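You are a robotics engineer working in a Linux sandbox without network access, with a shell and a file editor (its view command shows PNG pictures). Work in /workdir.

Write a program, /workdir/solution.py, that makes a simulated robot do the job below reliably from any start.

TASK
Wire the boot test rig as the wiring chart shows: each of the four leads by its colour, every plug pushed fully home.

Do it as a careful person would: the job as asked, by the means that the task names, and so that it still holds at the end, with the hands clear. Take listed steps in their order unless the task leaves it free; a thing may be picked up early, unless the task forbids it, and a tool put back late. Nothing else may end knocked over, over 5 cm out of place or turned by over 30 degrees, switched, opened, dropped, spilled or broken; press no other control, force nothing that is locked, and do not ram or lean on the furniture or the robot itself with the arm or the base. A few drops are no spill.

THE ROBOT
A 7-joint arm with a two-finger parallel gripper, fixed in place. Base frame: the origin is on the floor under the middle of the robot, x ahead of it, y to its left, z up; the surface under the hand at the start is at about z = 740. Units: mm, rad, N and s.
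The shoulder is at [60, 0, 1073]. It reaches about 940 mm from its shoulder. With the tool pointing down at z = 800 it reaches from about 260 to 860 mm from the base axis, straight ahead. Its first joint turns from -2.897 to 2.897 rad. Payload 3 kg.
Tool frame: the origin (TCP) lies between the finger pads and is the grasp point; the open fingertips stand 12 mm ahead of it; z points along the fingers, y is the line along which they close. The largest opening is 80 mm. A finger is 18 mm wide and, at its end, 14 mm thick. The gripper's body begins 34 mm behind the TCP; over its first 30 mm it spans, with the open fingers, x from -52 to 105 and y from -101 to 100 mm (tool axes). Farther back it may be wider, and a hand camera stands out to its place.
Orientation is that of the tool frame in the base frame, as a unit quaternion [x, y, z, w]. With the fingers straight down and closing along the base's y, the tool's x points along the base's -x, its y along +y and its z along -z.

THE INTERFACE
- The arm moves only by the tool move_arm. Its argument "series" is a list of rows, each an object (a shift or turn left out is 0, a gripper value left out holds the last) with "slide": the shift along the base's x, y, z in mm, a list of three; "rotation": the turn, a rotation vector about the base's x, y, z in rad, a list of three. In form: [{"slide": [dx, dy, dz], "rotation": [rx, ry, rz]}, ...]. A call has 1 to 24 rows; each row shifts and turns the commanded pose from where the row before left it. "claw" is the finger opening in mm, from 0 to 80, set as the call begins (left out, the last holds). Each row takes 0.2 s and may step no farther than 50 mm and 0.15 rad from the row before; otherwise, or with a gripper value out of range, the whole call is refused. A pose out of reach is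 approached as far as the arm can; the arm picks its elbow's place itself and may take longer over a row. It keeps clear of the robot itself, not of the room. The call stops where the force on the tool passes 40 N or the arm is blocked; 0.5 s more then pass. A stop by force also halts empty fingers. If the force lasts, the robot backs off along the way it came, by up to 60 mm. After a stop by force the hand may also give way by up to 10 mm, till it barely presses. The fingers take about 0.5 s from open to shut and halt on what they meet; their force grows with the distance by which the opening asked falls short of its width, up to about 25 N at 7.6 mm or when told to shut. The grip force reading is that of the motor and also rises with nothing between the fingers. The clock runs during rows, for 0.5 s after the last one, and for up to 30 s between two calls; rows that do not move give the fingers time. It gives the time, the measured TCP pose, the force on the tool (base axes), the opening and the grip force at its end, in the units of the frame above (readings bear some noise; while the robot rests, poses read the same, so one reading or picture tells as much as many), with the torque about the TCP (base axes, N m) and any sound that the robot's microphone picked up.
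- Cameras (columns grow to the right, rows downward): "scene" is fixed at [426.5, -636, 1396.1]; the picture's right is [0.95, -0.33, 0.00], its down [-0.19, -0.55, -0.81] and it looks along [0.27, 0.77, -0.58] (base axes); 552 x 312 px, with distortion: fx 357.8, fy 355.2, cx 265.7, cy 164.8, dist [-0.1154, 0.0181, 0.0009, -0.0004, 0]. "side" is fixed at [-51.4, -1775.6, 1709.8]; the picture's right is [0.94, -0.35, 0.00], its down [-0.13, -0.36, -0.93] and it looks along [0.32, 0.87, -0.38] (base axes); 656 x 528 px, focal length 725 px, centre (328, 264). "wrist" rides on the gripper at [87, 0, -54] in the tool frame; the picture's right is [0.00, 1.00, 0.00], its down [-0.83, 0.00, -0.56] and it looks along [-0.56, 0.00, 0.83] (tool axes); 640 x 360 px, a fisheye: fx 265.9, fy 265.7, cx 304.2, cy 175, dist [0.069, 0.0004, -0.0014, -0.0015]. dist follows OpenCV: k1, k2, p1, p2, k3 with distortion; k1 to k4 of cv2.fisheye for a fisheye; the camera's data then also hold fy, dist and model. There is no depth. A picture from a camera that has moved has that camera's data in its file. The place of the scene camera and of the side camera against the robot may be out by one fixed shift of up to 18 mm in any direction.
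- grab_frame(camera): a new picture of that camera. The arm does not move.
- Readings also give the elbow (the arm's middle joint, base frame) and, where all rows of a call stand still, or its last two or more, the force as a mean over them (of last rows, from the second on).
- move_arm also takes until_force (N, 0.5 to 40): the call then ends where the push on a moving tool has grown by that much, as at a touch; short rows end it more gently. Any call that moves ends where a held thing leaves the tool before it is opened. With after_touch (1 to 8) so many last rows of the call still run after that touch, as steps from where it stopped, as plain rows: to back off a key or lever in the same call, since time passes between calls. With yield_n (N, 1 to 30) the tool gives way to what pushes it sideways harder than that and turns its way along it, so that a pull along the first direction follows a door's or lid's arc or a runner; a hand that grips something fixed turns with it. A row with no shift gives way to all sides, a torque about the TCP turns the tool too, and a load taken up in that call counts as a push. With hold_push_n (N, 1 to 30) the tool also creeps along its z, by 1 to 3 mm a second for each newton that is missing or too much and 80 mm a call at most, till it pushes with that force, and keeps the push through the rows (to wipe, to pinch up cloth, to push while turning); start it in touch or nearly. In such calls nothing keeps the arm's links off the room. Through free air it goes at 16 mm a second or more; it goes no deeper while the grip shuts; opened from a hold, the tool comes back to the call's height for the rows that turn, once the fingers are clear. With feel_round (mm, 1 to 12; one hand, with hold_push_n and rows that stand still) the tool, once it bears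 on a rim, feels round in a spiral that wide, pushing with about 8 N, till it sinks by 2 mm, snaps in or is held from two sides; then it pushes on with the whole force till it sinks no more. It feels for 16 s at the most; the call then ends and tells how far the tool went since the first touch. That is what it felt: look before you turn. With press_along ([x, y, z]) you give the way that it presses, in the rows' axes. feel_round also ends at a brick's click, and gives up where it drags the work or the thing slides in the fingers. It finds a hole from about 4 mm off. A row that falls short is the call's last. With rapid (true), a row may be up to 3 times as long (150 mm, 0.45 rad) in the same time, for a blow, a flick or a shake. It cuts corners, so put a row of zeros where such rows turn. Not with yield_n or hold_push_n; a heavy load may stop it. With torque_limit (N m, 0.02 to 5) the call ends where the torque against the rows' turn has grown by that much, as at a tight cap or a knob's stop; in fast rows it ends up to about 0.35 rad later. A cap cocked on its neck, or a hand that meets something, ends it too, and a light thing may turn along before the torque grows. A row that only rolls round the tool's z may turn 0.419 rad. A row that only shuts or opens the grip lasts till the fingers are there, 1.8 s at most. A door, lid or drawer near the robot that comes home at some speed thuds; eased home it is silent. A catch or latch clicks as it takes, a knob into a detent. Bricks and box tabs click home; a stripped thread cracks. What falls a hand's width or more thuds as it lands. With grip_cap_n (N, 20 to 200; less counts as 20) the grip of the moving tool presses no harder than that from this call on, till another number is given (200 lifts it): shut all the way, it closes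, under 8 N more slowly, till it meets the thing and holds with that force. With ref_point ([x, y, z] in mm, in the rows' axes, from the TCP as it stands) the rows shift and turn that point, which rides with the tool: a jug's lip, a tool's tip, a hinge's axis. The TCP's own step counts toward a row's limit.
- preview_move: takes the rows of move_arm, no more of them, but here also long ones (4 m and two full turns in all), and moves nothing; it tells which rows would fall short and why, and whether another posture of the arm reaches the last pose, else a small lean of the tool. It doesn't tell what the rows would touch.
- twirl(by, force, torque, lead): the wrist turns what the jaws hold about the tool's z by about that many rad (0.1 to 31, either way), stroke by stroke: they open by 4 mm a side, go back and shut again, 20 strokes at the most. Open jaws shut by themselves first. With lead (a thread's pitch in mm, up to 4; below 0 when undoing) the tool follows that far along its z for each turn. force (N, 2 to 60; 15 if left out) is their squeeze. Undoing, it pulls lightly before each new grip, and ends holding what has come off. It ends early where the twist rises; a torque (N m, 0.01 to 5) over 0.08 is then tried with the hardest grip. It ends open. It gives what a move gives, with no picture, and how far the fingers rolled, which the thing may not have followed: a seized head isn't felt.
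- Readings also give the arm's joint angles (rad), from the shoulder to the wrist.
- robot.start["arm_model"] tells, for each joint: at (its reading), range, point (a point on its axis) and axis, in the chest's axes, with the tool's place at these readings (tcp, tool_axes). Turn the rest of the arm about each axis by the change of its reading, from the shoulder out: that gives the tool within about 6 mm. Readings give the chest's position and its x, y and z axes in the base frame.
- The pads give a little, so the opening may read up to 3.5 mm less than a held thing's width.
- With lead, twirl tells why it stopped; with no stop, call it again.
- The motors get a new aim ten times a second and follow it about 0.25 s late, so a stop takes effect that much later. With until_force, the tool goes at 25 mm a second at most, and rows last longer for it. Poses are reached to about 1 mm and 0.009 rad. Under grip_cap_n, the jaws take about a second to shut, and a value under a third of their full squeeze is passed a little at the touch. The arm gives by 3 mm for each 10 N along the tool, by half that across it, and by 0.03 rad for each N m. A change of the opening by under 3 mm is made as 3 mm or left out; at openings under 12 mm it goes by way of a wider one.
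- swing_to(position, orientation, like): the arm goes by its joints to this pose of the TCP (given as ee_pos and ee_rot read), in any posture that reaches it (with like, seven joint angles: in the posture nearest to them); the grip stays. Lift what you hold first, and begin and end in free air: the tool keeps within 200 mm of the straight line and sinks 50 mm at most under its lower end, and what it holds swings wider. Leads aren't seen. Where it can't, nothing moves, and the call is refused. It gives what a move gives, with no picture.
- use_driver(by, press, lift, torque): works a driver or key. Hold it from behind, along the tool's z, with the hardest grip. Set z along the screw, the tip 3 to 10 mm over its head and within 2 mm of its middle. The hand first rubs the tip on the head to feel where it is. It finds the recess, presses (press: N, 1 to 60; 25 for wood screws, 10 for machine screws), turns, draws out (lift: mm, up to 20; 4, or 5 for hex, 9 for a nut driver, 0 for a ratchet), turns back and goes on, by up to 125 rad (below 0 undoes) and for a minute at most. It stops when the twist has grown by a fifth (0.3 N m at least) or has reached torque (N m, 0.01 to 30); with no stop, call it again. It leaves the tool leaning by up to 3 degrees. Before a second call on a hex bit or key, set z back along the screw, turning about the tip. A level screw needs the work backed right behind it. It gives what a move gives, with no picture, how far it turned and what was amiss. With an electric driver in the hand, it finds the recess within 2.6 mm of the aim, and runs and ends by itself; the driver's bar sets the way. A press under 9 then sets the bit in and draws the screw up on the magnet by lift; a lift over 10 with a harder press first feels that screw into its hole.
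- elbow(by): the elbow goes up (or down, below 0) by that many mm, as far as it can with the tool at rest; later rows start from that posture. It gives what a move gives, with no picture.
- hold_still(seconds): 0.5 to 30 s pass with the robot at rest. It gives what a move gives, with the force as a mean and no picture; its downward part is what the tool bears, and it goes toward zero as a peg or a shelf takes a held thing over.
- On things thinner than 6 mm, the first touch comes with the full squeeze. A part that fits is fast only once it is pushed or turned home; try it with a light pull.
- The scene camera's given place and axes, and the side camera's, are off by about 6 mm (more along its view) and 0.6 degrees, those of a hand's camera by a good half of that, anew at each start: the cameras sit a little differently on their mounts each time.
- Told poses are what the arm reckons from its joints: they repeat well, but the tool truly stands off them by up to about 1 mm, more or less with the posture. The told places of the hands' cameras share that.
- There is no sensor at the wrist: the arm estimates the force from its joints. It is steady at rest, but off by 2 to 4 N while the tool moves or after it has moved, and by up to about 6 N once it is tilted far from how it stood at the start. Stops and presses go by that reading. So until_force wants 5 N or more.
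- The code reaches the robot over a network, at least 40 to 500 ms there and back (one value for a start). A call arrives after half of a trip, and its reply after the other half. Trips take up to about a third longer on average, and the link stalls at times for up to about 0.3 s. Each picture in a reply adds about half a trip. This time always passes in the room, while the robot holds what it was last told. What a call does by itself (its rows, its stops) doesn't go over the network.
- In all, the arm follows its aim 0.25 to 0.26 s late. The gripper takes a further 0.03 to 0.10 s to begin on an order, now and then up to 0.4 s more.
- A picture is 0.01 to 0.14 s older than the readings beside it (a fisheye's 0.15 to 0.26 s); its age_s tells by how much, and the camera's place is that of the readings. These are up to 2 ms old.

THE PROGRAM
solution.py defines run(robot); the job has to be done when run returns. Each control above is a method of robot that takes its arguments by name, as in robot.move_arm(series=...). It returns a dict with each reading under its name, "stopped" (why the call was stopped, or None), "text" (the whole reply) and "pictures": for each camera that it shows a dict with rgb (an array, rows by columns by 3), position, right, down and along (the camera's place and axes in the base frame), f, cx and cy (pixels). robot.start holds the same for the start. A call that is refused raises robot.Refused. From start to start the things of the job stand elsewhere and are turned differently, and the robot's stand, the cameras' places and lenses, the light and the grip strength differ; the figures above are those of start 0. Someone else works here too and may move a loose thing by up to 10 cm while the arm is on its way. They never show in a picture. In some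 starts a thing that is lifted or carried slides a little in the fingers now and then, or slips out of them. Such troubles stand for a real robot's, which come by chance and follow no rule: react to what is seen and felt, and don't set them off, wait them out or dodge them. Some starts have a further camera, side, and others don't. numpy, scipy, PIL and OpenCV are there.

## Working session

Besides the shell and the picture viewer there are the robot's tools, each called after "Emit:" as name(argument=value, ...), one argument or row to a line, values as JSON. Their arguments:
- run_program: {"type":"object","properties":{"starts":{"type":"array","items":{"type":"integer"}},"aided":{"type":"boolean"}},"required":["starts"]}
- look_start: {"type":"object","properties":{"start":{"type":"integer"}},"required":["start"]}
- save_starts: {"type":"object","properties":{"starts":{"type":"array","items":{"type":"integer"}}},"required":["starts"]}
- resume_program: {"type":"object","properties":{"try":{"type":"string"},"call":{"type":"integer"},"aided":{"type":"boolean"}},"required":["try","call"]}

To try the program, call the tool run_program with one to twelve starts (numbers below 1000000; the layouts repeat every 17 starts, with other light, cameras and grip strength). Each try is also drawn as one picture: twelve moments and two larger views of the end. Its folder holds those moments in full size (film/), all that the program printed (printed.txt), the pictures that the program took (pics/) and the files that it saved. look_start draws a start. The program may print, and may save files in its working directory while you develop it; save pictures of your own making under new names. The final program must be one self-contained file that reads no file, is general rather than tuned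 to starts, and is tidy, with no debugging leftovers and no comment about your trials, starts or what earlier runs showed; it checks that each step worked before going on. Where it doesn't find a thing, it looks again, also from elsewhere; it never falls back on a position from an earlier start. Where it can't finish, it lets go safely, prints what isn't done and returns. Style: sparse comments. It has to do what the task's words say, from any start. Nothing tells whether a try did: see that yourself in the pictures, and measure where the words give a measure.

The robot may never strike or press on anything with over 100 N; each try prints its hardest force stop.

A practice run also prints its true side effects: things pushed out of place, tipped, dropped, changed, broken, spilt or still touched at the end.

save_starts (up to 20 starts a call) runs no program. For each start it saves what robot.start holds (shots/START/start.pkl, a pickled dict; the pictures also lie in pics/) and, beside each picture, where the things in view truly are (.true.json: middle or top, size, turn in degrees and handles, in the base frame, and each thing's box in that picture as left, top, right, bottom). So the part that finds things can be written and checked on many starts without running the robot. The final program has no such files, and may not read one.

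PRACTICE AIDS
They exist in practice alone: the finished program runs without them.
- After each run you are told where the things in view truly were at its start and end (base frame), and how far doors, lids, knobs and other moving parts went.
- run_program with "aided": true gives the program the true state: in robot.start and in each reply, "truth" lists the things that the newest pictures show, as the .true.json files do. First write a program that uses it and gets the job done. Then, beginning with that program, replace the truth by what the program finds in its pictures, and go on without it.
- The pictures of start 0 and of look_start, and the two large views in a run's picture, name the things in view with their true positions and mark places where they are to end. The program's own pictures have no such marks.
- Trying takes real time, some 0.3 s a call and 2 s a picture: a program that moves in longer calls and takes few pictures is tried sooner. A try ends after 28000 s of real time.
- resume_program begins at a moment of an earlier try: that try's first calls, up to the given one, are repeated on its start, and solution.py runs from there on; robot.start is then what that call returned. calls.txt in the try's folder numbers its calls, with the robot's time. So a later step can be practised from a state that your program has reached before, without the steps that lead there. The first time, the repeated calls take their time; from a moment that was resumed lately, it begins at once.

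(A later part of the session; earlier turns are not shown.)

```bash
cd /workdir && cat src/a_base.py src/b_rig.py
```

```text
"""Wire the boot test rig: find the sockets and the leads, then plug in every end."""
import contextlib
import itertools
from collections import namedtuple

import cv2
import numpy as np
from scipy import ndimage, sparse
from scipy.optimize import least_squares
from scipy.sparse.csgraph import dijkstra
from scipy.spatial.transform import Rotation

UP = np.array([0.0, 0.0, 1.0])

# The rig's frame: origin on the mat under the middle of the boot unit's panel,
# x into the instruments, y to the left. Lengths in mm.
MAT_LEVEL, MAT_THICKNESS = 742.0, 2.0
SOCKET_HEIGHT = 42.0
# name: (middle y, width, height, depth, panel colour)
UNITS = {
    "supply": (211, 146, 120, 135, (160, 165, 150)),
    "boot": (0, 205, 90, 125, (28, 65, 125)),
    "meter": (-195, 122, 108, 130, (150, 112, 15)),
    "dock": (-340, 98, 72, 125, (40, 45, 47)),
}
# name: (unit, y, colour of the surround)
SOCKETS = {
    "supply +": ("supply", 256, (160, 35, 30)),
    "supply GND": ("supply", 211, (35, 130, 55)),
    "supply -": ("supply", 166, (30, 32, 34)),
    "boot IN+": ("boot", 72, (160, 35, 30)),
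    "boot IN-": ("boot", 24, (30, 32, 34)),
    "boot SENSE": ("boot", -24, (175, 155, 25)),
    "boot USB": ("boot", -72, (150, 160, 165)),
    "meter A": ("meter", -168, (115, 125, 120)),
    "meter V": ("meter", -222, (115, 125, 120)),
    "dock USB": ("dock", -340, (150, 160, 165)),
}
CHART = {
    "red": ("supply +", "boot IN+"),
    "black": ("supply -", "boot IN-"),
    "yellow": ("boot SENSE", "meter V"),
    "white": ("boot USB", "dock USB"),
}
# Each lead's length between the middles of its plugs.
LENGTHS = {"red": 366, "black": 350, "yellow": 390, "white": 441}
MAT_COLOUR = (53, 82, 66)
TABLE_COLOUR = (98, 103, 104)
LEAD_COLOURS = {"red": (145, 55, 50), "black": (29, 34, 32), "yellow": (165, 135, 42), "white": (168, 171, 163)}
BLACK_SHEEN = (54, 55, 54)
# A plug's body, and how far its metal stands out ahead.
Shape = namedtuple("Shape", "length width height pin")
BANANA, USB = Shape(30, 10.5, 10.5, 11), Shape(27.5, 16, 9, 9)
PLUGS = {"red": BANANA, "black": BANANA, "yellow": BANANA, "white": USB}


class Trouble(Exception):
    """A step did not work."""


def unit(v):
    return v / np.maximum(np.linalg.norm(v, axis=-1, keepdims=True), 1e-9)


def wrap(angle):
    return (angle + np.pi) % (2 * np.pi) - np.pi


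def heading(yaw):
    return np.array([np.cos(yaw), np.sin(yaw), 0.0])


def frame(yaw, pitch=0.0, roll=0.0):
    """Axes with x along the heading; a positive pitch raises x."""
    return Rotation.from_euler("ZYX", [yaw, -pitch, roll]).as_matrix()


def tool_axes(yaw, pitch):
    """Fingers down, swung towards the heading by pitch, with the camera trailing."""
    return frame(yaw, pitch) * [-1, 1, -1]


def box_points(lo, hi, n=2):
    return np.array(list(itertools.product(*(np.linspace(a, b, n) for a, b in zip(lo, hi)))))


def sample(image, uv, outside=0.0):
    flat = uv.reshape(-1, 2).astype(np.float32)
    count = len(flat)
    flat = np.pad(flat, ((0, -count % 1024), (0, 0))).reshape(-1, 1024, 2)
    out = cv2.remap(image, flat, None, cv2.INTER_LINEAR, borderValue=(outside,) * 4)
    return out.reshape(-1, *image.shape[2:])[:count].reshape(uv.shape[:-1] + image.shape[2:])


def tint(rgb):
    """Two colour ratios and the brightness, in logarithms."""
    c = np.log(np.asarray(rgb, np.float32) + 12)
    return np.stack([c[..., 0] - c[..., 1], c[..., 2] - c[..., 1], 0.5 * c.mean(-1)], -1)


def camera_axes(picture):
    return Rotation.from_matrix(np.array([picture["right"], picture["down"], picture["along"]]).T).as_matrix()


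class View:
    """A picture of the fisheye wrist camera, with its geometry."""

    def __init__(self, picture, tool_at, tool, opening, mount):
        self.rgb = np.asarray(picture["rgb"], np.float32)
        self.focal = np.array([picture["f"], picture.get("fy", picture["f"])])
        self.centre = np.array([picture["cx"], picture["cy"]])
        self.bend = np.append(np.asarray(picture["dist"], float)[3::-1], 1.0)
        self.told_axes = camera_axes(picture)
        self.tool_at, self.tool, self.opening = tool_at, tool, opening
        self.remount(mount)
        self.clear = self.unhidden()

    def remount(self, mount):
        self.at = self.tool_at + self.told_axes @ mount[:3]
        self.axes = self.told_axes @ Rotation.from_rotvec(mount[3:]).as_matrix()

    def project(self, points):
        q = (points - self.at) @ self.axes
        r = np.maximum(np.hypot(q[..., 0], q[..., 1]), 1e-9)
        angle = np.minimum(np.arctan2(r, q[..., 2]), 1.6)
        scale = angle * np.polyval(self.bend, angle ** 2) / r
        return self.centre + self.focal * q[..., :2] * scale[..., None]

    def outline(self, mask, points, value):
        hull = cv2.convexHull(np.round(self.project(points)).astype(np.int32))
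        cv2.fillConvexPoly(mask, hull, value)

    def unhidden(self):
        """1 where the picture shows the room rather than the hand or the lens's rim."""
        rows, cols = np.indices(self.rgb.shape[:2])
        mask = (np.hypot(cols - self.centre[0], rows - self.centre[1]) < 1.14 * self.focal[0]).astype(np.float32)
        gap = self.opening / 2
        parts = [box_points((-22, y, -56), (22, y + 26, -31)) for y in range(-104, 104, 26)]
        for side in (1, -1):
            parts.append(box_points((-10, gap - 3.5, -9), (10.5, gap + 17, 14), 3) * [1, side, 1])
            parts.append(box_points((-12, gap + 2, -36), (13, gap + 31, -6), 3) * [1, side, 1])
        for part in parts:
            self.outline(mask, self.tool_at + part @ self.tool.T, 0)
        return mask


class Arm:
    """Moves by absolute poses and keeps track of the commanded one."""

    def __init__(self, robot):
        self.robot = robot
        self.reading = robot.start
        self.aim_at, self.aim = self.at, self.axes
        self.start_pose = self.at, self.axes
        # A snap is a plug going home, a pop one coming out.
        self.sounds = set()
        self.model = {key: np.array(robot.start["arm_model"][key], float) for key in ("at", "range", "point", "axis")}
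        self.model["point"] = robot.start["chest position"] + self.model["point"] @ robot.start["chest axes"]
        self.model["axis"] = self.model["axis"] @ robot.start["chest axes"]
        # The camera's offset from the TCP and its turn, in its own told axes.
        picture = robot.grab_frame(camera="wrist")["pictures"]["wrist"]
        self.mount = np.append((picture["position"] - self.at) @ camera_axes(picture), np.zeros(3))

    @property
    def at(self):
        return np.array(self.reading["ee_pos"], float)

    @property
    def axes(self):
        return Rotation.from_quat(self.reading["ee_rot"]).as_matrix()

    @property
    def opening(self):
        return self.reading["gripper_width"]

    def take_in(self, reply):
        self.reading = reply
        heard = " ".join(line for line in reply["text"].splitlines() if line.startswith("heard"))
        self.sounds |= {sound for sound in ("snap", "pop") if sound in heard}

    def posture(self, at, axes):
        """Joint angles that reach a pose with the elbow up, or None."""
        def errors(joints):
            place, turned = self.start_pose
            turns = Rotation.from_rotvec(self.model["axis"] * (joints - self.model["at"])[:, None]).as_matrix()
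            for point, turn in zip(self.model["point"][::-1], turns[::-1]):
                place, turned = point + turn @ (place - point), turn @ turned
            return np.concatenate([place - at, 200 * (turned - axes).ravel(), 0.5 * joints[[2, 4]]])

        lo, hi = (self.model["range"] + [0.08, -0.08]).T
        lo[2:6], hi[[2, 4]] = (-0.6, 0.75, -1.0, -0.42), (0.6, 1.0)
        bearing = np.arctan2(*(at - self.model["point"][0])[1::-1])
        roll = bearing - np.arctan2(-axes[1, 0], -axes[0, 0])
        for wrist in (0.8, -0.3):
            guess = np.clip([bearing, 0.4, 0, 2.0, 0, wrist, roll], lo + 0.01, hi - 0.01)
            fit = least_squares(errors, guess, bounds=(lo, hi), max_nfev=40)
            if np.abs(fit.fun).max() < 1:
                return fit.x
        return None

    def swing(self, at, axes):
        """Goes by the joints, which also keeps the elbow from drifting; False if it can't."""
        like = self.posture(at, axes)
        if like is None:
            return False
        try:
            self.take_in(self.robot.swing_to(position=at.tolist(), like=like.tolist(),
                                             orientation=Rotation.from_matrix(axes).as_quat().tolist()))
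        except self.robot.Refused:
            return False
        self.aim_at, self.aim = (self.at, self.axes) if self.reading["stopped"] else (at, axes)
        return not self.reading["stopped"]

    def rows_to(self, poses, step):
        rows, at, axes = [], self.aim_at, self.aim
        for goal, goal_axes in poses:
            goal_axes = axes if goal_axes is None else goal_axes
            shift = goal - at
            turn = Rotation.from_matrix(goal_axes @ axes.T).as_rotvec()
            count = int(np.ceil(max(np.linalg.norm(shift) / step, np.linalg.norm(turn) / 0.12, 1)))
            rows += [{"slide": (shift / count).tolist(), "rotation": (turn / count).tolist()}] * count
            at, axes = goal, goal_axes
        return rows

    def send(self, rows, **options):
        """Runs the rows; False if they were stopped or fell short."""
        for first in range(0, len(rows), 24):
            part = rows[first:first + 24]
            self.take_in(self.robot.move_arm(series=part, **options))
            for row in part:
                self.aim_at = self.aim_at + row["slide"]
                self.aim = Rotation.from_rotvec(row["rotation"]).as_matrix() @ self.aim
            miss = np.linalg.norm(self.aim_at - self.at)
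            skew = Rotation.from_matrix(self.aim @ self.axes.T).magnitude()
            if self.reading["stopped"] or miss > 6 or skew > 0.05:
                self.aim_at = self.at
                if skew > 0.015:
                    self.aim = self.axes
                return False
        return True

    def through(self, poses, step=40, rest=1, **options):
        return self.send(self.rows_to(poses, step) + self.still(rest), **options)

    def go(self, at, axes=None, **options):
        return self.through([(np.asarray(at, float), axes)], **options)

    def shift(self, by, **options):
        return self.go(self.aim_at + by, **options)

    def still(self, count):
        return [{"slide": [0.0] * 3, "rotation": [0.0] * 3}] * count

    def grip(self, opening):
        self.send(self.still(2), claw=float(opening))

    def look(self):
        picture = self.robot.grab_frame(camera="wrist")["pictures"]["wrist"]
        return View(picture, self.at, self.axes, self.opening, self.mount)


PAD_CORNER = np.array([7.5, 10.0, -3.9])


class Rig:
    """The place of the row of instruments and of each socket."""

    def __init__(self, origin, yaw):
        self.origin, self.yaw = np.asarray(origin, float), yaw
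        self.sockets = {name: self.world((0, y, SOCKET_HEIGHT)) for name, (_, y, _) in SOCKETS.items()}

    def world(self, points):
        return self.origin + np.asarray(points, float) @ frame(self.yaw).T

    def local(self, points):
        return (np.asarray(points, float) - self.origin) @ frame(self.yaw)

    def housings(self, margin):
        """The lowest and highest corner of each instrument, in the rig's frame."""
        return [(np.array([0, y - width / 2, 0]) - margin, np.array([depth, y + width / 2, height]) + margin)
                for y, width, height, depth, _ in UNITS.values()]


def panel_samples():
    points, colours = [], []
    for owner, y, colour in SOCKETS.values():
        for a in np.arange(6) * np.pi / 3:
            points += [(0, y + r * np.cos(a), SOCKET_HEIGHT + 0.9 * r * np.sin(a)) for r in (6, 14)]
            colours += [colour, UNITS[owner][4]]
    for middle, width, _, _, colour in UNITS.values():
        for y in middle + np.linspace(-1, 1, 7) * (width / 2 - 6):
            points += [(0, y, 7), (0, y, 58), (-9, y, 0)]
            colours += [colour, colour, np.multiply(MAT_COLOUR, 1.15)]
    return np.array(points, float), tint(colours)


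def rig_mismatch(view, image, places):
    points, colours = panel_samples()
    costs = []
    for chunk in np.array_split(places, len(places) // 1000 + 1):
        x, y, yaw = chunk.T
        c, s = np.cos(yaw)[:, None], np.sin(yaw)[:, None]
        world = np.stack([x[:, None] + c * points[:, 0] - s * points[:, 1],
                          y[:, None] + s * points[:, 0] + c * points[:, 1],
                          np.broadcast_to(MAT_LEVEL + points[:, 2], (len(x), len(points)))], -1)
        error = sample(image, view.project(world), 9.0) - colours
        error[..., 2] -= np.clip(np.median(error[..., 2], axis=1), -0.4, 0.4)[:, None]
        costs.append(np.minimum(np.linalg.norm(error, axis=-1), 0.7).mean(1))
    return np.concatenate(costs)


def spot_rig(view):
    """The row's rough place, from the colours of its panels."""
    image = tint(view.rgb)
    image[view.clear == 0] = 9.0
    ranges = [np.arange(560, 960, 12), np.arange(-250, 550, 16), np.radians(np.arange(-12, 13, 4))]
    for steps in ((3, 4, 0.017), (1, 1.3, 0.005), None):
        places = np.array(list(itertools.product(*ranges)))
        costs = rig_mismatch(view, image, places)
        best = places[costs.argmin()]
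        if steps:
            ranges = [b + s * np.arange(-5, 6) for b, s in zip(best, steps)]
    return Rig((best[0], best[1], MAT_LEVEL), best[2]), costs.min()


def socket_pixel(view, rig, name, reach):
    """Where the picture shows the middle of a socket, or None."""
    owner, _, colour = SOCKETS[name]
    middle, pitch = rig.sockets[name], 0.4
    sight = middle - view.at
    if unit(sight) @ heading(rig.yaw) < 0.42 or np.linalg.norm(sight) > 380:
        return None
    across = heading(rig.yaw + np.pi / 2)
    size = 30 + int(reach / pitch)
    down, side = np.mgrid[-size:size + 1, -size:size + 1] * pitch
    uv = view.project(middle + side[..., None] * across + down[..., None] * UP)
    if sample(view.clear, uv[size - 30:size + 31:5, size - 30:size + 31:5]).min() < 1:
        return None
    v, u = np.abs(np.mgrid[-29:30, -29:30] * pitch)
    if "USB" in name:
        outer, inner = np.maximum(u - 10, v - 6), np.maximum(u - 6.7, v - 3.1)
    else:
        outer, inner = np.hypot(u, v) - 8.5, np.hypot(u, v) - 2.3
    model = np.array(UNITS[owner][4], float)
    for edge, paint in ((outer, colour), (inner, (25, 28, 28))):
        cover = np.clip(0.5 - edge / 1.2, 0, 1)[..., None]
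        model = model * (1 - cover) + cover * np.array(paint)
    match = cv2.matchTemplate(np.sqrt(sample(view.rgb, uv)), np.sqrt(model).astype(np.float32), cv2.TM_CCOEFF_NORMED)
    row, col = np.unravel_index(match.argmax(), match.shape)
    if match[row, col] < 0.7 or not (0 < row < len(match) - 1 and 0 < col < len(match) - 1):
        return None
    peak = [i + 0.5 * (a - c) / (a - 2 * b + c) - (len(match) - 1) / 2
            for i, (a, b, c) in ((col, match[row, col - 1:col + 2]), (row, match[row - 1:row + 2, col]))]
    return view.project(middle + pitch * (peak[0] * across + peak[1] * UP))


def pad_corner(view, side):
    """The corner where a dark pad meets its light finger, as a point in space."""
    corner = (PAD_CORNER + [0, view.opening / 2, 0]) * [1, side, 1] + [0, 0.5, 0]
    return view.tool_at + view.tool @ corner


def pad_pixel(view, image, side):
    corner = pad_corner(view, side)
    middle = view.project(corner)
    light, dark = [], []
    for way in (-view.tool[:, 0], view.tool[:, 2]):
        edge = view.project(corner + np.linspace(1.5, 13, 14)[:, None] * way)
        normal = unit(edge[-1] - edge[0])[::-1] * [1, -1]
        normal *= np.sign(normal[0]) * side
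        light.append(edge + 1.3 * normal)
        dark.append(edge - 1.3 * normal)
    best = np.zeros(2)
    for reach, step in ((30, 1), (1, 0.1)):
        shifts = best + box_points((-reach, -reach), (reach, reach), int(2 * reach / step) + 1)
        bright, dim = (sample(image, np.array(p) + shifts[:, None, None]) for p in (light, dark))
        best = shifts[np.sqrt(np.maximum(bright - dim, 0)).mean(-1).prod(-1).argmax()]
    return middle + best


def refine_rig(rig, views, mount):
    """Fits the sockets and the camera's seat on the hand to all the views together."""
    names, told = list(SOCKETS), mount
    drawn = np.array([(0, SOCKETS[n][1], SOCKET_HEIGHT) for n in names], float)
    image = cv2.GaussianBlur(np.mean([view.rgb.mean(-1) for view in views], axis=0), (0, 0), 0.7)
    pads = np.array([pad_pixel(views[0], image, side) for side in (1, -1)])
    corners = np.array([pad_corner(views[0], side) for side in (1, -1)])
    for reach in (20, 4):
        seen = []
        for view in views:
            found = {i: socket_pixel(view, rig, n, reach) for i, n in enumerate(names)}
            found = {i: uv for i, uv in found.items() if uv is not None}
            if found:
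                seen.append((view, list(found), np.array(list(found.values()))))
        counts = np.bincount([i for _, which, _ in seen for i in which], minlength=len(names))
        if (counts >= 2).sum() < (6 if reach > 4 else len(names)):
            raise Trouble("too few sockets seen")

        def unpack(p):
            return p[6:9] + (drawn + p[10:40].reshape(-1, 3)) @ frame(p[9]).T

        def errors(p):
            points, out = unpack(p), [(p[:6] - told) / [3, 3, 6, 0.006, 0.006, 0.006], p[10:40] / 0.4]
            views[0].remount(p[:6])
            miss = (views[0].project(corners) - pads).ravel() / 0.6
            out.append(miss / (1 + (miss / 3) ** 2) ** 0.25)
            for (view, which, uv), wobble in zip(seen, p[40:].reshape(-1, 6)):
                view.remount(p[:6] + wobble)
                miss = (view.project(points[which]) - uv).ravel() / 0.25
                out += [miss / (1 + (miss / 3) ** 2) ** 0.25, wobble[:3] / 0.35, wobble[3:] / 0.001]
            return np.concatenate(out)

        start = np.concatenate([mount, rig.origin, [rig.yaw], np.zeros(30 + 6 * len(seen))])
        fit = least_squares(errors, start, x_scale="jac", max_nfev=25).x
        mount, rig = fit[:6], Rig(fit[6:9], fit[9])
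        rig.sockets = dict(zip(names, unpack(fit)))
        for view in views:
            view.remount(mount)
    return rig, mount


def find_rig(arm):
    # Hand places in the rig's frame, with heading and pitch in degrees.
    close_ups = [(-95, 250, 120, -10, 20), (-80, 215, 115, 18, 22), (-65, 150, 160, 0, 0), (-80, 40, 110, -20, 26),
                 (-85, -60, 125, 20, 18), (-65, -250, 160, 0, 0), (-80, -290, 115, -20, 22), (-90, -370, 120, 15, 20)]
    for x, y, z in ((480, 120, 1000), (440, 280, 1040), (440, -60, 1040), (520, 120, 960)):
        arm.through([(np.array([*arm.aim_at[:2], max(arm.aim_at[2], 960)]), None),
                     (np.array([x, y, z], float), tool_axes(0, np.radians(18)))], claw=80.0)
        rig, mismatch = spot_rig(arm.look())
        if mismatch > 0.47:
            continue
        views = []
        for *at, yaw, pitch in close_ups:
            arm.go(rig.world(at), tool_axes(rig.yaw + np.radians(yaw), np.radians(pitch)), rest=2)
            views.append(arm.look())
        try:
            rig, arm.mount = refine_rig(rig, views, arm.mount)
            return rig
        except Trouble as trouble:
            print(trouble)
    raise Trouble("the instruments were not found")
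```

```bash
cd /workdir && cat src/c_see.py src/d_hand.py; cat src/z_dev.py
```

```text
class Plug:
    """A loose plug: the middle of its body and its heading, in the rig's frame."""

    def __init__(self, colour, at, yaw, score):
        self.colour, self.at, self.yaw, self.score = colour, np.asarray(at, float), yaw, score

    def covers(self, xy):
        offset = xy - self.at
        return np.linalg.norm(offset) <= 30 and abs(offset @ heading(self.yaw + np.pi / 2)[:2]) <= 9


def greenness(rgb):
    c = np.log(np.asarray(rgb, np.float32) + 4)
    return c[..., 1] - (c[..., 0] + c[..., 2]) / 2


def blur(image, sigma):
    return cv2.GaussianBlur(image, (0, 0), sigma)


def lead_cover(image, valid, step):
    """How much of each cell of a top view is covered by each lead's colour, and where the mat is."""
    filler = blur(image * valid[..., None], 12 / step) / (blur(valid, 12 / step)[..., None] + 1e-6)
    filled = np.where(valid[..., None] > 0, image, filler)
    ground = cv2.medianBlur(np.clip(filled, 0, 255).astype(np.uint8), int(22 / step) * 2 + 1).astype(np.float32)
    mat = np.clip((greenness(ground) - 0.08) / 0.16, 0, 1)[..., None]
    expected = mat * np.float32(MAT_COLOUR) + (1 - mat) * np.float32(TABLE_COLOUR)
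    colour = blur(filled, 0.6 / step) / blur((ground + 1) / expected, 3 / step)
    change = colour - expected
    paints = [np.float32(c) for c in (*LEAD_COLOURS.values(), BLACK_SHEEN, MAT_COLOUR)] + [0.87 * expected]
    amounts, misses = [], []
    for paint in paints:
        way = paint - expected
        amount = np.clip((change * way).sum(-1) / ((way ** 2).sum(-1) + 1), 0, 1.3)
        amounts.append(np.minimum(amount, 1))
        misses.append(np.linalg.norm(change - amount[..., None] * way, axis=-1))
    misses = np.array(misses)
    odds = np.exp((misses.min(0) - misses) / 2)
    red, dark, yellow, white, sheen = (np.array(amounts) * odds / odds.sum(0))[:5]
    # Shadows on the mat stay green, black is greyer or much darker; the other leads' shaded flanks are left out.
    mat = mat[..., 0]
    grey = np.clip((0.27 - greenness(colour)) / 0.14 + np.maximum(50 - colour[..., 1], 0) / 16, 0, 1)
    black = np.clip((dark + sheen - 0.35) / 0.55, 0, 1) * (1 - mat + mat * grey)
    neutral = (np.ptp(colour, axis=-1) < 0.3 * colour.mean(-1)) & (colour.mean(-1) < 125)
    black = np.maximum(black, np.minimum(ndimage.grey_closing(black, int(3 / step) * 2 + 1), grey * mat * neutral))
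    red, yellow, white = np.array([red, yellow, white]) * (1 - black)
    flanks = ndimage.maximum_filter(red + yellow + white, int(2.5 / step) * 2 + 1)
    return np.array([red, black * np.clip(1.7 - 2.5 * flanks, 0, 1), yellow, white]), mat


class TopView:
    """What some views show of a part of the table, as a grid in the rig's frame."""

    def __init__(self, rig, lo, hi, step, height=4.0):
        self.rig, self.lo, self.step = rig, np.asarray(lo, float), step
        x, y = np.meshgrid(*(np.arange(a, b, step) for a, b in zip(lo, hi)), indexing="ij")
        self.xy = np.stack([x, y], -1)
        self.points = rig.world(np.stack([x, y, np.full_like(x, height)], -1)).astype(np.float32)
        self.sums = np.zeros((len(LEAD_COLOURS) + 2, *x.shape), np.float32)
        self.blend()

    def blend(self):
        self.seen = self.sums[0] > 1e-9
        self.mat, *cover = self.sums[1:] / (self.sums[0] + 1e-12)
        self.cover = dict(zip(LEAD_COLOURS, cover))

    def add(self, view):
        clear = view.clear.copy()
        for box in self.rig.housings(1.5):
            view.outline(clear, self.rig.world(box_points(*box, 5)), 0)
        sight = view.at - self.points
        steep = unit(sight)[..., 2] > 0.6
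        for part in ndimage.find_objects(steep.astype(int)):
            uv, sight = view.project(self.points[part]), sight[part]
            valid = ((sample(clear, uv) > 0.99) & steep[part]).astype(np.float32)
            cover, mat = lead_cover(sample(view.rgb, uv), valid, self.step)
            inset = np.minimum(ndimage.distance_transform_edt(valid) * self.step / 15, 1)
            weight = inset * (100 * sight[..., 2] / (sight ** 2).sum(-1)) ** 6
            self.sums[(..., *part)] += np.array([np.ones_like(mat), mat, *cover]) * weight
        self.blend()
        return self

    def read(self, layer, xy, outside=0.0):
        return sample(layer.astype(np.float32), ((xy[..., :2] - self.lo) / self.step)[..., ::-1], outside)

    def filled(self, colours, bodies_only=()):
        """Where leads of these colours lie; of some, the cable can be left out."""
        cover = [ndimage.grey_opening(self.cover[c], int(7 / self.step)) if c in bodies_only else self.cover[c]
                 for c in colours]
        return sum(cover) > 0.6

    def floor(self, xy, yaw, reach):
        """The height of the mat or the table: under a spot, and under the fingers on either side of it."""
        spots = np.array([[(u, side * reach) for u in (-9, 0, 9)] for side in (0, 1, -1)]) @ frame(yaw)[:2, :2].T + xy
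        return np.where(self.read(self.mat, spots).max(1) > 0.5, 0.0, -MAT_THICKNESS)

    def plug_fit(self, colour, at, yaw):
        """Near 1 where a plug of that colour lies so; both arguments may be arrays."""
        front, side = PLUGS[colour].length / 2, PLUGS[colour].width / 2
        zones = [(0.2, (-front - 26, -0.7), (-front - 2, 0.7)), (-0.3, (front + 13, -1.5), (front + 22, 1.5))]
        for s in (1, -1):
            zones += [(0.3, (1 - front, s * side * 0.5), (front - 1, s * (side - 0.5))),
                      (-0.3, (-front, s * (side + 1)), (front, s * (side + 3.5))),
                      (0.1, (front - 5, s * side * 0.5), (front, s * (side - 1))),
                      (-0.1, (front, s * side * 0.5), (front + 5, s * (side - 1))),
                      (-0.08, (-front - 7, s * (side - 0.7)), (-front, s * side))]
        c, s = np.cos(yaw)[..., None], np.sin(yaw)[..., None]
        score = 0
        for weight, lo, hi in zones:
            u, v = np.array(list(itertools.product(np.linspace(lo[0], hi[0], 8), np.linspace(lo[1], hi[1], 4)))).T
            xy = at[..., None, :] + np.stack([c * u - s * v, s * u + c * v], -1)
            score = score + weight * self.read(self.cover[colour], xy).mean(-1)
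        return score

    def plugs(self, colour, least=0.4):
        """The plugs of one colour, the surest first."""
        thick = blur(self.cover[colour], PLUGS[colour].width / 3 / self.step)
        peaks = (thick == ndimage.maximum_filter(thick, int(9 / self.step))) & (thick > 0.4)
        found = []
        for at in self.xy[peaks][np.argsort(-thick[peaks])[:12]]:
            poses = np.array([(*(at + d * heading(yaw)[:2]), yaw)
                              for yaw in np.radians(np.arange(-180, 180, 10)) for d in range(-12, 13, 4)])
            for size in (2.0, 2.0, 1.0, 1.0, 0.5, 0.25, 0.0):
                scores = self.plug_fit(colour, poses[:, :2], poses[:, 2])
                best = poses[scores.argmax()]
                poses = best + box_points((-1, -1, -0.04), (1, 1, 0.04), 5) * size
            # A bend in the cable goes on ahead; a plug ends there.
            ahead = best[:2] + 32 * np.array([heading(best[2] + a)[:2] for a in np.linspace(-1.3, 1.3, 40)])
            score = scores.max() - 0.18 * self.read(self.cover[colour], ahead).max()
            found.append(Plug(colour, best[:2], wrap(best[2]), score))
        kept = []
        for plug in sorted(found, key=lambda p: -p.score):
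            if plug.score > least and not any(other.covers(plug.at) for other in kept):
                kept.append(plug)
        return kept

    def trace(self, colour, plugs):
        """The run of a lead from end to end, a point each 2 mm; None if it isn't seen."""
        skip = round(2 / self.step)
        own = blur(self.cover[colour], 1 / self.step)[::skip, ::skip]
        other = sum(c for name, c in self.cover.items() if name != colour)[::skip, ::skip]
        gap = ndimage.distance_transform_edt(own < 0.35) * 2
        inside = (gap <= 4) | ((gap <= 18) & ndimage.binary_dilation(other > 0.3))
        parts, count = ndimage.label(inside, np.ones((3, 3)))
        sizes = np.bincount(parts[own > 0.35], minlength=count + 1)
        if sizes.max() < 60:
            return None
        last_cell = np.array(own.shape) - 1
        ends = [tuple(np.clip(np.round((p.at - self.lo) / 2).astype(int), 0, last_cell)) for p in plugs]
        inside = parts == (parts[ends[0]] if ends else sizes.argmax())
        if not all(inside[end] for end in ends):
            inside = gap < 40
        number = np.cumsum(inside).reshape(inside.shape) - 1
        cells = np.argwhere(inside)
        toll = (1 / (0.05 + np.maximum(own, 0.3 * other) ** 2))[inside]
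        links = []
        for way in ((0, 1), (1, 0), (1, 1), (1, -1)):
            near = np.clip(cells + way, 0, last_cell)
            a = np.flatnonzero(inside[tuple(near.T)])
            b = number[tuple(near[a].T)]
            links.append((a, b, (toll[a] + toll[b]) * np.hypot(*way)))
        a, b, cost = map(np.concatenate, zip(*links))
        graph = sparse.csr_matrix((cost, (a, b)), (len(cells),) * 2)

        def farthest(node):
            far, before = dijkstra(graph, False, node, return_predecessors=True)
            return np.where((own[inside] > 0.35) & np.isfinite(far), far, -1).argmax(), before

        first = number[ends[0]] if ends else farthest(own[inside].argmax())[0]
        last, before = farthest(first)
        path = [number[ends[1]] if len(ends) > 1 else last]
        while before[path[-1]] >= 0:
            path.append(before[path[-1]])
        if path[-1] != first or len(path) < 15:
            return None
        line = ndimage.gaussian_filter1d(self.lo + 2.0 * cells[path[::-1]], 2, axis=0, mode="nearest")
        along = np.append(0, np.cumsum(np.linalg.norm(np.diff(line, axis=0), axis=1)))
        return np.stack([np.interp(np.arange(0, along[-1], 2), along, c) for c in line.T], -1)


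class Lead:
    """A lead with two loose ends, or with one and a plug seated at the anchor, as a top view shows it."""

    def __init__(self, top, colour, anchor, least):
        self.top, self.colour = top, colour
        ends = 2 if anchor is None else 1
        found = [p for p in top.plugs(colour, least) if ends == 2 or np.linalg.norm(p.at - anchor) > 40][:4]
        shortest = LENGTHS[colour] - 30 if ends == 2 else 130
        for self.plugs in itertools.combinations(found, ends):
            self.line = top.trace(colour, self.plugs)
            self.whole = self.line is not None and shortest < 2 * len(self.line) < LENGTHS[colour] + 70 - 20 * ends
            if self.whole:
                return
        self.plugs = [p for p in found[:1] if p.score > 0.5]
        self.line, self.whole = top.trace(colour, self.plugs), False

    def is_under(self, other):
        """Whether the other lead hides this one where their runs meet."""
        meeting = np.linalg.norm(self.line[:, None] - other.line, axis=-1).min(1) < 5
        return (meeting & self.hidden_by(other.colour)).any()

    def hidden_by(self, colour):
        return self.top.read(self.top.cover[colour] - self.top.cover[self.colour], self.line) > 0.3

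    def left_to_right(self):
        """The two plugs in the order that leaves no twist in the loop."""
        way = np.diff(self.line[::4], axis=0)
        first, last = self.plugs
        angles = np.unwrap([first.yaw + np.pi, *np.arctan2(way[:, 1], way[:, 0]), last.yaw])
        return self.plugs if angles[-1] - angles[0] + first.yaw - last.yaw > 0 else self.plugs[::-1]


def stands_out(view, rig, colour, socket):
    """How far the plug in a socket is from home, by the step at its rear; None if there is none."""
    y, step = rig.local(rig.sockets[socket])[1], 0.5
    top = TopView(rig, (-110, y - 50), (0, y + 50), step, SOCKET_HEIGHT).add(view)
    x = np.arange(-50, -16, step)
    spots = np.stack(np.meshgrid(x, y + np.arange(-13, 13, step), indexing="ij"), -1)
    width = np.convolve(top.read(top.cover[colour], spots).sum(1) * step, np.ones(8) / 8, "valid")
    rear = (width[8:] - width[:-8]).argmax() + 8
    dbg("   GAP", socket, -x[rear] - PLUGS[colour].length, width[rear], width[rear - 8])
    if 0.7 < width[rear] / PLUGS[colour].width < 1.4 and width[rear - 8] < 0.8 * width[rear]:
        return -x[rear] - PLUGS[colour].length
    return None
# The hand leans back while it holds a plug, just enough to keep the gripper's body off each instrument.
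LEANS = {"supply": 31, "boot": 12, "meter": 21, "dock": 12}
# How far the TCP is behind the front of a held plug's body.
GRIP_BACK = 25.0
# The height of free air over the instruments, and how far back the arm still reaches it.
HIGH, NEAR = 185.0, -290.0

# A hold on a lead with the fingers straight down; tether is how far it may get from a seated end.
Grip = namedtuple("Grip", "xy yaw width opening floor tether")


def lean_for(socket):
    return np.radians(LEANS[SOCKETS[socket][0]])


def tip_drop(pitch):
    """How far the fingertips reach below the TCP."""
    return 12 * np.cos(pitch) + 9 * abs(np.sin(pitch))


def grip_spot(plug):
    return plug.at + (PLUGS[plug.colour].length / 2 - GRIP_BACK) * heading(plug.yaw)[:2]


def hand_points(opening):
    gap = opening / 2
    boxes = [((-22, -101, -64), (22, 101, -34)), ((-32, -101, -110), (32, 101, -64)),
             ((-53, -40, -90), (-30, 40, -47)), ((30, -24, -105), (108, 24, -52))]
    for side in (1, -1):
        boxes += [((-9, side * gap, -9), (9, side * (gap + 14), 12)),
                  ((-12, side * gap, -36), (12, side * (gap + 30), -9))]
    return np.concatenate([box_points(lo, hi, 9) for lo, hi in boxes])


class Hand:
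    """The arm's moves at the rig. Places are in the rig's frame."""

    def __init__(self, arm, rig):
        self.arm, self.rig = arm, rig
        self.ahead = heading(rig.yaw)
        self.seated = set()
        # Spots where the fingers met something on their way down.
        self.balks = []

    @property
    def at(self):
        return self.rig.local(self.arm.at)

    def pose(self, at, yaw, pitch):
        return self.rig.world(at), tool_axes(self.rig.yaw + yaw, pitch)

    def room(self, at, axes, opening):
        """The gap between the hand and the instruments with their seated plugs."""
        points = self.rig.local(at + hand_points(opening) @ axes.T)
        boxes = self.rig.housings(0)
        for name in self.seated:
            y = SOCKETS[name][1]
            boxes.append((np.array([-55, y - 9, 30]), np.array([0, y + 9, SOCKET_HEIGHT + 6])))
        return min(np.linalg.norm(np.maximum(np.maximum(lo - points, points - hi), 0), axis=1).min()
                   for lo, hi in boxes)

    def fits(self, at, yaw, pitch, opening, margin=5):
        pose = self.pose(at, yaw, pitch)
        return self.room(*pose, opening) > margin and self.arm.posture(*pose) is not None

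    def travel(self, at, yaw, pitch, floor, opening=None):
        """Up, across and down, at the lowest height from floor on that clears the instruments."""
        arm = self.arm
        goal, axes = self.pose(at, yaw, pitch)
        turn = Rotation.from_matrix(axes @ arm.aim.T).as_rotvec()
        for height in (floor, max(floor, 110), max(floor, 160)):
            ends = [np.array([*p[:2], max(p[2], self.rig.origin[2] + height)]) for p in (arm.aim_at, goal)]
            if all(self.room(ends[0] + t * (ends[1] - ends[0]), Rotation.from_rotvec(t * turn).as_matrix() @ arm.aim,
                             max(arm.opening, opening or 0)) > 5 for t in np.linspace(0, 1, 12)):
                break
        options = {} if opening is None else {"claw": float(opening)}
        if not arm.through([(ends[0], None), (ends[1], axes), (goal, None)], **options):
            raise Trouble("a move was stopped or fell short")

    def rise(self):
        x, y, z = self.at
        if z < HIGH - 10:
            stops = [(x, y, max(z, 75)), (max(x, NEAR), y, HIGH)]
            self.arm.through([(self.rig.world(stop), None) for stop in stops], step=48, rest=0)
        if self.at[2] < 70:
            raise Trouble("the hand could not rise")

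    def hover(self, at, yaw, pitch, opening):
        """Takes the empty hand to a pose by way of the free air over the instruments."""
        arm, over = self.arm, (max(at[0], NEAR), at[1], max(at[2], HIGH))
        self.rise()
        if self.at[2] > HIGH - 25:
            arm.swing(*self.pose(over, yaw, pitch))
        goal, axes = self.pose(at, yaw, pitch)
        if not (np.allclose(arm.aim_at, goal) and np.allclose(arm.aim, axes) and abs(arm.opening - opening) < 2):
            self.travel(at, yaw, pitch, 70, opening)

    def look_from(self, places):
        """A picture from the first of these camera places, each with its pitch, that can be reached."""
        for camera, pitch in places:
            at = np.array(camera) - tool_axes(0, pitch) @ [87, 0, -54]
            if self.fits(at, 0.0, pitch, 80, 10):
                self.hover(at, 0.0, pitch, 80)
                return self.arm.look()
        raise Trouble("no place to look from")

    def look_at(self, xy, height):
        return self.look_from(((share * xy[0] - height * np.tan(pitch + np.radians(22)), share * xy[1], height), pitch)
                              for share in (1, 0.85, 0.7, 0.55) for pitch in np.radians([-12, -4, 4, 12, -20, 20]))

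    def look_at_socket(self, socket):
        return self.look_from(((x, SOCKETS[socket][1] - aside, 205), np.radians(pitch))
                              for x, pitches in ((-65, (-4,)), (-85, (-4, 4)), (-110, (-4, 4, 10)))
                              for aside in (0, 45, 90) for pitch in pitches)

    def pinch(self, xy, yaw, pitch, opening, floor, step=2.5):
        """Lowers the fingertips to just over the floor, or over a step up to that high, and shuts them."""
        arm, level = self.arm, floor + tip_drop(pitch)
        self.travel((*xy, level + 9), yaw, pitch, 70, opening)
        arm.go(self.rig.world((*xy, level + 1.3)), step=1.3, until_force=6.0)
        dbg("   touch", self.at[2] - level, floor, arm.reading["stopped"] is not None)
        if self.at[2] - level > step + 0.5:
            self.balks.append(xy)
            raise Trouble("the fingers did not get down to the table")
        if arm.reading["stopped"]:
            arm.shift(UP, rest=0)
        arm.grip(0)

    def holds(self, width):
        return abs(self.arm.opening - width + 0.7) < 2

    def tow(self, grip, yaw, goal, goal_yaw, lift):
        """Takes a cable or a plug between the fingertips and draws it to another place."""
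        self.hover((*grip.xy, 70), yaw, 0.0, grip.opening)
        self.pinch(grip.xy, yaw, 0.0, grip.opening, grip.floor, 5)
        try:
            if not self.holds(grip.width):
                raise Trouble("the lead was missed")
            at, axes = self.pose((*goal, tip_drop(0) + 5), goal_yaw, 0.0)
            self.arm.through([(self.arm.aim_at + lift * UP, None), (at + max(lift - 3, 0) * UP, axes), (at, None)],
                             step=25)
        finally:
            self.arm.grip(grip.width + 14)

    def take(self, plug, lean, floor):
        width = PLUGS[plug.colour].width
        self.pinch(grip_spot(plug), plug.yaw, lean, width + 10, floor)
        if not self.holds(width):
            self.arm.grip(width + 10)
            raise Trouble(f"the {plug.colour} plug was missed")

    def lay(self, plug, lean):
        """Puts the held plug down as given."""
        try:
            self.travel((*grip_spot(plug), tip_drop(lean) + 5), plug.yaw, lean, 70)
        finally:
            self.arm.grip(PLUGS[plug.colour].width + 10)

    def mouth(self, colour, socket):
        """The hand's place at which a held plug's tip meets its socket."""
        shape = PLUGS[colour]
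        above = tip_drop(lean_for(socket)) + 1 - shape.height / 2
        return self.rig.local(self.rig.sockets[socket]) + [-GRIP_BACK - shape.pin, 0, above]

    def press(self, rows, **options):
        """Runs the rows under a steady push towards the panels."""
        arm = self.arm
        arm.send(rows, hold_push_n=24.0, press_along=self.ahead.tolist(), **options)
        arm.aim_at, arm.aim = arm.at, arm.axes

    def feel_for(self, _socket):
        """Feels round with a plug whose tip has missed the hole."""
        self.arm.shift(-5 * self.ahead, step=2.5)
        self.press(self.arm.still(3), feel_round=6.0)

    def rock_into(self, socket):
        """Rocks a plug that binds in its socket, leaning only away from the instrument."""
        nod, wag = 0.027 * heading(self.rig.yaw + np.pi / 2), 0.027 * UP
        turns = [-nod, -nod, wag, -wag, -wag, wag, nod, nod] * 2
        rows = [{"slide": [0.0] * 3, "rotation": turn.tolist()} for turn in turns]
        self.press(self.arm.still(3) + rows + self.arm.still(2),
                   ref_point=(self.rig.sockets[socket] - self.arm.at).tolist())

    def insert(self, colour, socket):
        """Carries the held plug to its socket and pushes it home; it stays in the hand if that fails."""
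        arm, width, mouth = self.arm, PLUGS[colour].width, self.mouth(colour, socket)
        self.travel(mouth - [12, 0, 0], 0.0, lean_for(socket), 72)
        if not self.holds(width):
            raise Trouble(f"the {colour} plug slipped from the fingers")
        arm.sounds.discard("snap")
        arm.shift(36 * self.ahead, step=2, until_force=21.0)
        dbg("   INSERT", colour, socket, "snap" in arm.sounds, self.at - mouth)
        entered = self.at[0] > mouth[0] + 3
        for remedy in (self.rock_into, self.feel_for) if entered else (self.feel_for, self.rock_into):
            if "snap" not in arm.sounds and self.holds(width):
                remedy(socket)
                dbg("   FEEL", colour, socket, remedy.__name__, "snap" in arm.sounds, self.at - mouth)
        if "snap" not in arm.sounds:
            arm.shift(-36 * self.ahead, step=8)
            raise Trouble(f"the {colour} plug did not go into {socket}")
        self.seated.add(socket)
        self.press(arm.still(4))
        dbg("   HOME", self.at - mouth, arm.reading["wrist_force"])
        self.leave(colour)

    def press_home(self, colour, socket, gap):
        """Takes hold of the plug in a socket and pushes it once more; False if the fingers find none."""
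        arm, shape, lean = self.arm, PLUGS[colour], lean_for(socket)
        at = self.mouth(colour, socket) + [shape.pin - gap, 0, 0]
        self.hover(at + [-10, 0, 45], 0.0, lean, shape.width + 12)
        arm.through([(self.rig.world(at + 20 * UP), None), (self.rig.world(at), None)], step=10)
        arm.grip(0)
        found = self.holds(shape.width)
        if found:
            self.rock_into(socket)
            self.press(arm.still(4))
        self.leave(colour)
        return found

    def leave(self, colour):
        """Lets go of a plug while it is still being pushed, so that it is never pulled, and backs away."""
        arm = self.arm
        arm.grip(PLUGS[colour].width + 12)
        arm.through([(arm.aim_at + 25 * UP - 18 * self.ahead, None),
                     (arm.aim_at + (HIGH - self.at[2]) * UP - 55 * self.ahead, None)], rest=0)


# ---- development wrapper ----
import pickle as _pk, time as _tm, traceback as _tb
_LOG = []
def dbg(*a):
    with open('out.txt', 'a') as f:
        f.write(' '.join(str(np.round(x, 2)) if isinstance(x, (np.ndarray, float, np.floating)) else str(x) for x in a) + '\n')
_look, _send = Arm.look, Arm.send
def _dlook(self):
    r = self.robot.grab_frame(camera="wrist")
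    p = dict(r["pictures"]["wrist"])
    v = View(p, self.at, self.axes, self.opening, self.mount)
    v.index = len(_LOG)
    v.truth = r.get('truth')
    p['rgb'] = cv2.imencode('.png', np.ascontiguousarray(p['rgb']))[1]
    _LOG.append(dict(pic=p, at=self.at, axes=self.axes, opening=self.opening, mount=self.mount.copy(), truth=r.get('truth'), time=self.reading['time']))
    dbg('      look', v.index)
    return v
def _dsend(self, rows, **o):
    ok = _send(self, rows, **o)
    l = self.reading
    extra = [x[:75] for x in l['text'].split('\n') if not x.startswith(('time', 'ee_', 'wrist_force', 'moment', 'gripper_', 'joint', 'elbow', 'chest', 'mean', 'stops so'))]
    e = Rotation.from_matrix(self.axes * [-1, 1, -1]).as_euler('ZYX', degrees=True).round(0)
    dbg('      move t', l['time'], l['ee_pos'], e * [1, -1, 1], 'F', l['wrist_force'], 'w', l['gripper_width'], l['gripper_force'], ok, {k: v for k, v in o.items() if k != 'press_along'}, extra, 'q', np.array(l['joint angles']).round(1).tolist())
    return ok
_swing = Arm.swing
def _dswing(self, at, axes):
    ok = _swing(self, at, axes)
    dbg('      swing t', self.reading['time'], self.reading['ee_pos'], ok, 'q', np.array(self.reading['joint angles']).round(1).tolist())
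    return ok
Arm.look, Arm.send, Arm.swing = _dlook, _dsend, _dswing
_run = run
_EXTRA = {}
def run(robot):
    t = _tm.time()
    try:
        _run(robot)
    except Exception:
        dbg(_tb.format_exc())
        raise
    finally:
        _pk.dump(dict(views=_LOG, **_EXTRA), open('log.pkl', 'wb'))
        dbg('real', _tm.time() - t, 'cpu', _tm.process_time())


def _why(job, top, plug, socket):
    width, spot, lean = PLUGS[plug.colour].width, grip_spot(plug), lean_for(socket)
    along = plug.at + np.array([-25, -15, 0, 15, 26])[:, None] * heading(plug.yaw)[:2]
    return (plug.at.round().tolist(), round(np.degrees(plug.yaw)), "floor", top.floor(spot, plug.yaw, width / 2 + 10).tolist(),
            "mat", top.read(top.mat, along).round(1).astype(float).round(1).tolist(),
            "room", bool(finger_room(top, top.filled(CHART), spot, plug.yaw, width, 19)),
            "fits", bool(job.hand.fits((*spot, tip_drop(lean)), plug.yaw, lean, width + 10, 4)))
```

```bash
cd /workdir && ls runs/035_start830918 runs/035_start830918/pics | head -120; cat runs/035_start830918/out.txt | grep -v '^      ' | cut -c1-260 | tail -75
```

```text
runs/035_start830918:
calls.txt
film
film.png
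log.pkl
out.txt
pics
printed.txt
solution.py

runs/035_start830918/pics:
000_scene.json
000_scene.png
000_side.json
000_side.png
000_wrist.json
000_wrist.png
001_wrist.json
001_wrist.png
003_wrist.json
003_wrist.png
006_wrist.json
006_wrist.png
008_wrist.json
008_wrist.png
010_wrist.json
010_wrist.png
013_wrist.json
013_wrist.png
015_wrist.json
015_wrist.png
017_wrist.json
017_wrist.png
020_wrist.json
020_wrist.png
022_wrist.json
022_wrist.png
026_wrist.json
026_wrist.png
030_wrist.json
030_wrist.png
033_wrist.json
033_wrist.png
035_wrist.json
035_wrist.png
039_wrist.json
039_wrist.png
043_wrist.json
043_wrist.png
058_wrist.json
058_wrist.png
060_wrist.json
060_wrist.png
063_wrist.json
063_wrist.png
077_wrist.json
077_wrist.png
080_wrist.json
080_wrist.png
082_wrist.json
082_wrist.png
086_wrist.json
086_wrist.png
104_wrist.json
104_wrist.png
117_wrist.json
117_wrist.png
120_wrist.json
120_wrist.png
133_wrist.json
133_wrist.png
136_wrist.json
136_wrist.png
138_wrist.json
138_wrist.png
151_wrist.json
151_wrist.png
153_wrist.json
153_wrist.png
155_wrist.json
155_wrist.png
159_wrist.json
159_wrist.png
167_wrist.json
167_wrist.png
170_wrist.json
170_wrist.png
172_wrist.json
172_wrist.png
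175_wrist.json
175_wrist.png
188_wrist.json
188_wrist.png
191_wrist.json
191_wrist.png
203_wrist.json
203_wrist.png
205_wrist.json
205_wrist.png
209_wrist.json
209_wrist.png
221_wrist.json
221_wrist.png
224_wrist.json
224_wrist.png
236_wrist.json
236_wrist.png
239_wrist.json
239_wrist.png
252_wrist.json
252_wrist.png
256_wrist.json
256_wrist.png
268_wrist.json
268_wrist.png
280_wrist.json
280_wrist.png
283_wrist.json
283_wrist.png
296_wrist.json
   FAR ([-162.0, 216.0], 70, 'floor', [0.0, 0.0, 0.0], 'mat', [1.0, 1.0, 1.0, 1.0, 1.0], 'room', True, 'fits', True) 0
   CLOSE ([-162.0, 215.0], 69, 'floor', [0.0, 0.0, 0.0], 'mat', [1.0, 1.0, 1.0, 1.0, 1.0], 'room', True, 'fits', True)
   TAKE black [-161.87  215.24] 69.43 0.91 to supply -
   touch 1.81 0.0 False
   INSERT black supply - True [11.93  0.14  0.51]
   HOME [1.213e+01 4.400e-01 1.000e-02] [-25.1, -4.4, 6.1]
STATE t 388.0 6 {'y': ([(-274, -382, 9, 0.7), (-202, -496, 21, 0.58)], 386, True)}
   FAR ([-274.0, -382.0], 9, 'floor', [-2.0, -2.0, -2.0], 'mat', [0.0, 0.0, 0.0, 0.0, 0.0], 'room', True, 'fits', True) 0
   CLOSE ([-275.0, -382.0], 7, 'floor', [-2.0, -2.0, -2.0], 'mat', [0.0, 0.0, 0.0, 0.0, 0.0], 'room', False, 'fits', True)
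   TOW [-274.   -381.76] 9.14 10.5 24.5 [-255. -345.] 15.07 20
   touch 1.83 -2.0 False
   SHIFT yellow [-255. -345.] 24.21
STATE t 411.2 6 {'y': ([(-256, -346, 25, 0.7), (-202, -497, 20, 0.54)], 386, True)}
   FAR ([-256.0, -346.0], 25, 'floor', [-2.0, -2.0, -2.0], 'mat', [0.0, 0.0, 0.0, 0.0, 0.2], 'room', True, 'fits', True) 1
   CLOSE ([-256.0, -347.0], 25, 'floor', [-2.0, -2.0, -2.0], 'mat', [0.0, 0.0, 0.0, 0.0, 0.6], 'room', False, 'fits', True)
   TOW [-255.55 -346.12] 25.13 10.5 24.5 [-240. -315.] 9.09 20
   touch 1.23 -2.0 False
   SHIFT yellow [-240. -315.] 34.22
STATE t 435.6 6 {'y': ([(-239, -316, 33, 0.66), (-201, -497, 17, 0.56)], 386, True)}
   FAR ([-239.0, -316.0], 33, 'floor', [-2.0, -2.0, -2.0], 'mat', [0.0, 0.0, 0.4, 0.9, 1.0], 'room', True, 'fits', True) 2
   TOW [-238.93 -316.38] 33.15 10.5 24.5 [-240. -285.] 12.99 20
   touch 1.43 0.0 False
   SHIFT yellow [-240. -285.] 46.14
STATE t 454.3 6 {'y': ([(-239, -286, 43, 0.63), (-199, -497, 9, 0.55)], 386, True)}
   FAR ([-239.0, -286.0], 43, 'floor', [-2.0, -2.0, -2.0], 'mat', [0.0, 0.0, 0.5, 0.5, 1.0], 'room', True, 'fits', True) 3
   CLOSE ([-239.0, -286.0], 42, 'floor', [0.0, -2.0, -2.0], 'mat', [0.0, 0.0, 0.7, 1.0, 1.0], 'room', False, 'fits', True)
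   TOW [-338.01 -405.6 ] 91.85 3.8 32 [-294.01 -374.71] 0.0 20
   touch 0.93 -2.0 False
   SHIFT yellow [-195. -255.] 56.79
STATE t 483.4 6 {'y': ([(-234, -226, 67, 0.59), (-167, -507, -13, 0.54)], 388, True)}
   TOW [-294.49 -401.77] 96.35 3.8 32 [-334.49 -411.77] 0.0 5
   touch 1.43 -2.0 False
   PULL yellow 40
STATE t 504.9 6 {'y': ([(-244, -260, 43, 0.64), (-189, -492, -7, 0.51)], 388, True)}
   FAR ([-244.0, -260.0], 43, 'floor', [-2.0, -2.0, -2.0], 'mat', [0.0, 0.0, 0.1, 0.4, 1.0], 'room', True, 'fits', True) 4
   CLOSE ([-244.0, -261.0], 43, 'floor', [-2.0, -2.0, 0.0], 'mat', [0.0, 0.0, 0.3, 0.4, 1.0], 'room', True, 'fits', True)
   TOW [-244.   -260.48] 43.44 10.5 24.5 [-195. -270.] 5.34 20
   touch 1.03 0.0 False
   SHIFT yellow [-195. -270.] 48.78
STATE t 529.2 6 {'y': ([(-194, -270, 32, 0.71), (-189, -492, -7, 0.44)], 388, True)}
   FAR ([-194.0, -270.0], 32, 'floor', [0.0, 0.0, 0.0], 'mat', [1.0, 1.0, 1.0, 1.0, 1.0], 'room', True, 'fits', True) 5
   TOW [-312.26 -376.41] 83.46 3.8 32 [-298.6  -345.91] 0.0 20
   touch 1.13 -2.0 False
   SHIFT yellow [-180. -240.] 60.0
STATE t 550.6 6 {'y': ([(-169, -263, 17, 0.76), (-184, -492, -21, 0.47)], 390, True)}
   FAR ([-169.0, -263.0], 17, 'floor', [0.0, 0.0, 0.0], 'mat', [1.0, 1.0, 1.0, 1.0, 1.0], 'room', True, 'fits', True) 6
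   CLOSE ([-170.0, -264.0], 17, 'floor', [0.0, 0.0, 0.0], 'mat', [1.0, 1.0, 1.0, 1.0, 1.0], 'room', True, 'fits', True)
   TAKE yellow [-170.38 -264.5 ] 16.56 0.85 to boot SENSE
   touch 1.22 0.0 False
   INSERT yellow boot SENSE True [11.77  0.26 -0.18]
   HOME [11.97  0.36 -0.48] [-22.1, -1.5, 6.5]
STATE t 580.2 7 {'y': ([(-229, -261, -91, 0.55)], 398, True)}
   FAR ([-229.0, -261.0], -91, 'floor', [0.0, 0.0, -2.0], 'mat', [0.4, 0.5, 0.6, 0.6, 0.0], 'room', True, 'fits', False) 0
   TOW [-229.   -260.62] 88.57 10.5 24.5 [-165. -225.] 31.43 20
   touch 1.83 0.0 False
   SHIFT yellow [-165. -225.] -60.0
STATE t 603.7 7 {'y': ([(-164, -226, -60, 0.68)], 392, True)}
   FAR ([-164.0, -226.0], -60, 'floor', [0.0, 0.0, 0.0], 'mat', [1.0, 1.0, 1.0, 1.0, 1.0], 'room', True, 'fits', True) 3
   CLOSE ([-164.0, -224.0], -60, 'floor', [0.0, 0.0, 0.0], 'mat', [1.0, 1.0, 1.0, 1.0, 1.0], 'room', True, 'fits', True)
   TAKE yellow [-164.   -224.13] -59.71 0.89 to meter V
   touch 1.6 0.0 False
   INSERT yellow meter V True [10.94  0.14 -0.1 ]
   HOME [11.14  0.14 -0.  ] [-24.1, -0.2, 6.4]
   GAP dock USB 0.0 14.61 6.43
   GAP meter V -0.5 9.89 6.33
   GAP boot USB 0.5 15.41 7.2
   GAP boot SENSE 0.0 9.75 6.59
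   GAP boot IN- 0.5 7.34 5.07
   CHECK boot IN- None
   GAP boot IN+ 2.0 9.02 6.75
   CHECK boot IN+ 2.0
   GAP supply - 1.5 7.06 5.21
   CHECK supply - None
   GAP supply + 0.5 12.81 8.41
real 794.24 cpu 63.67
```

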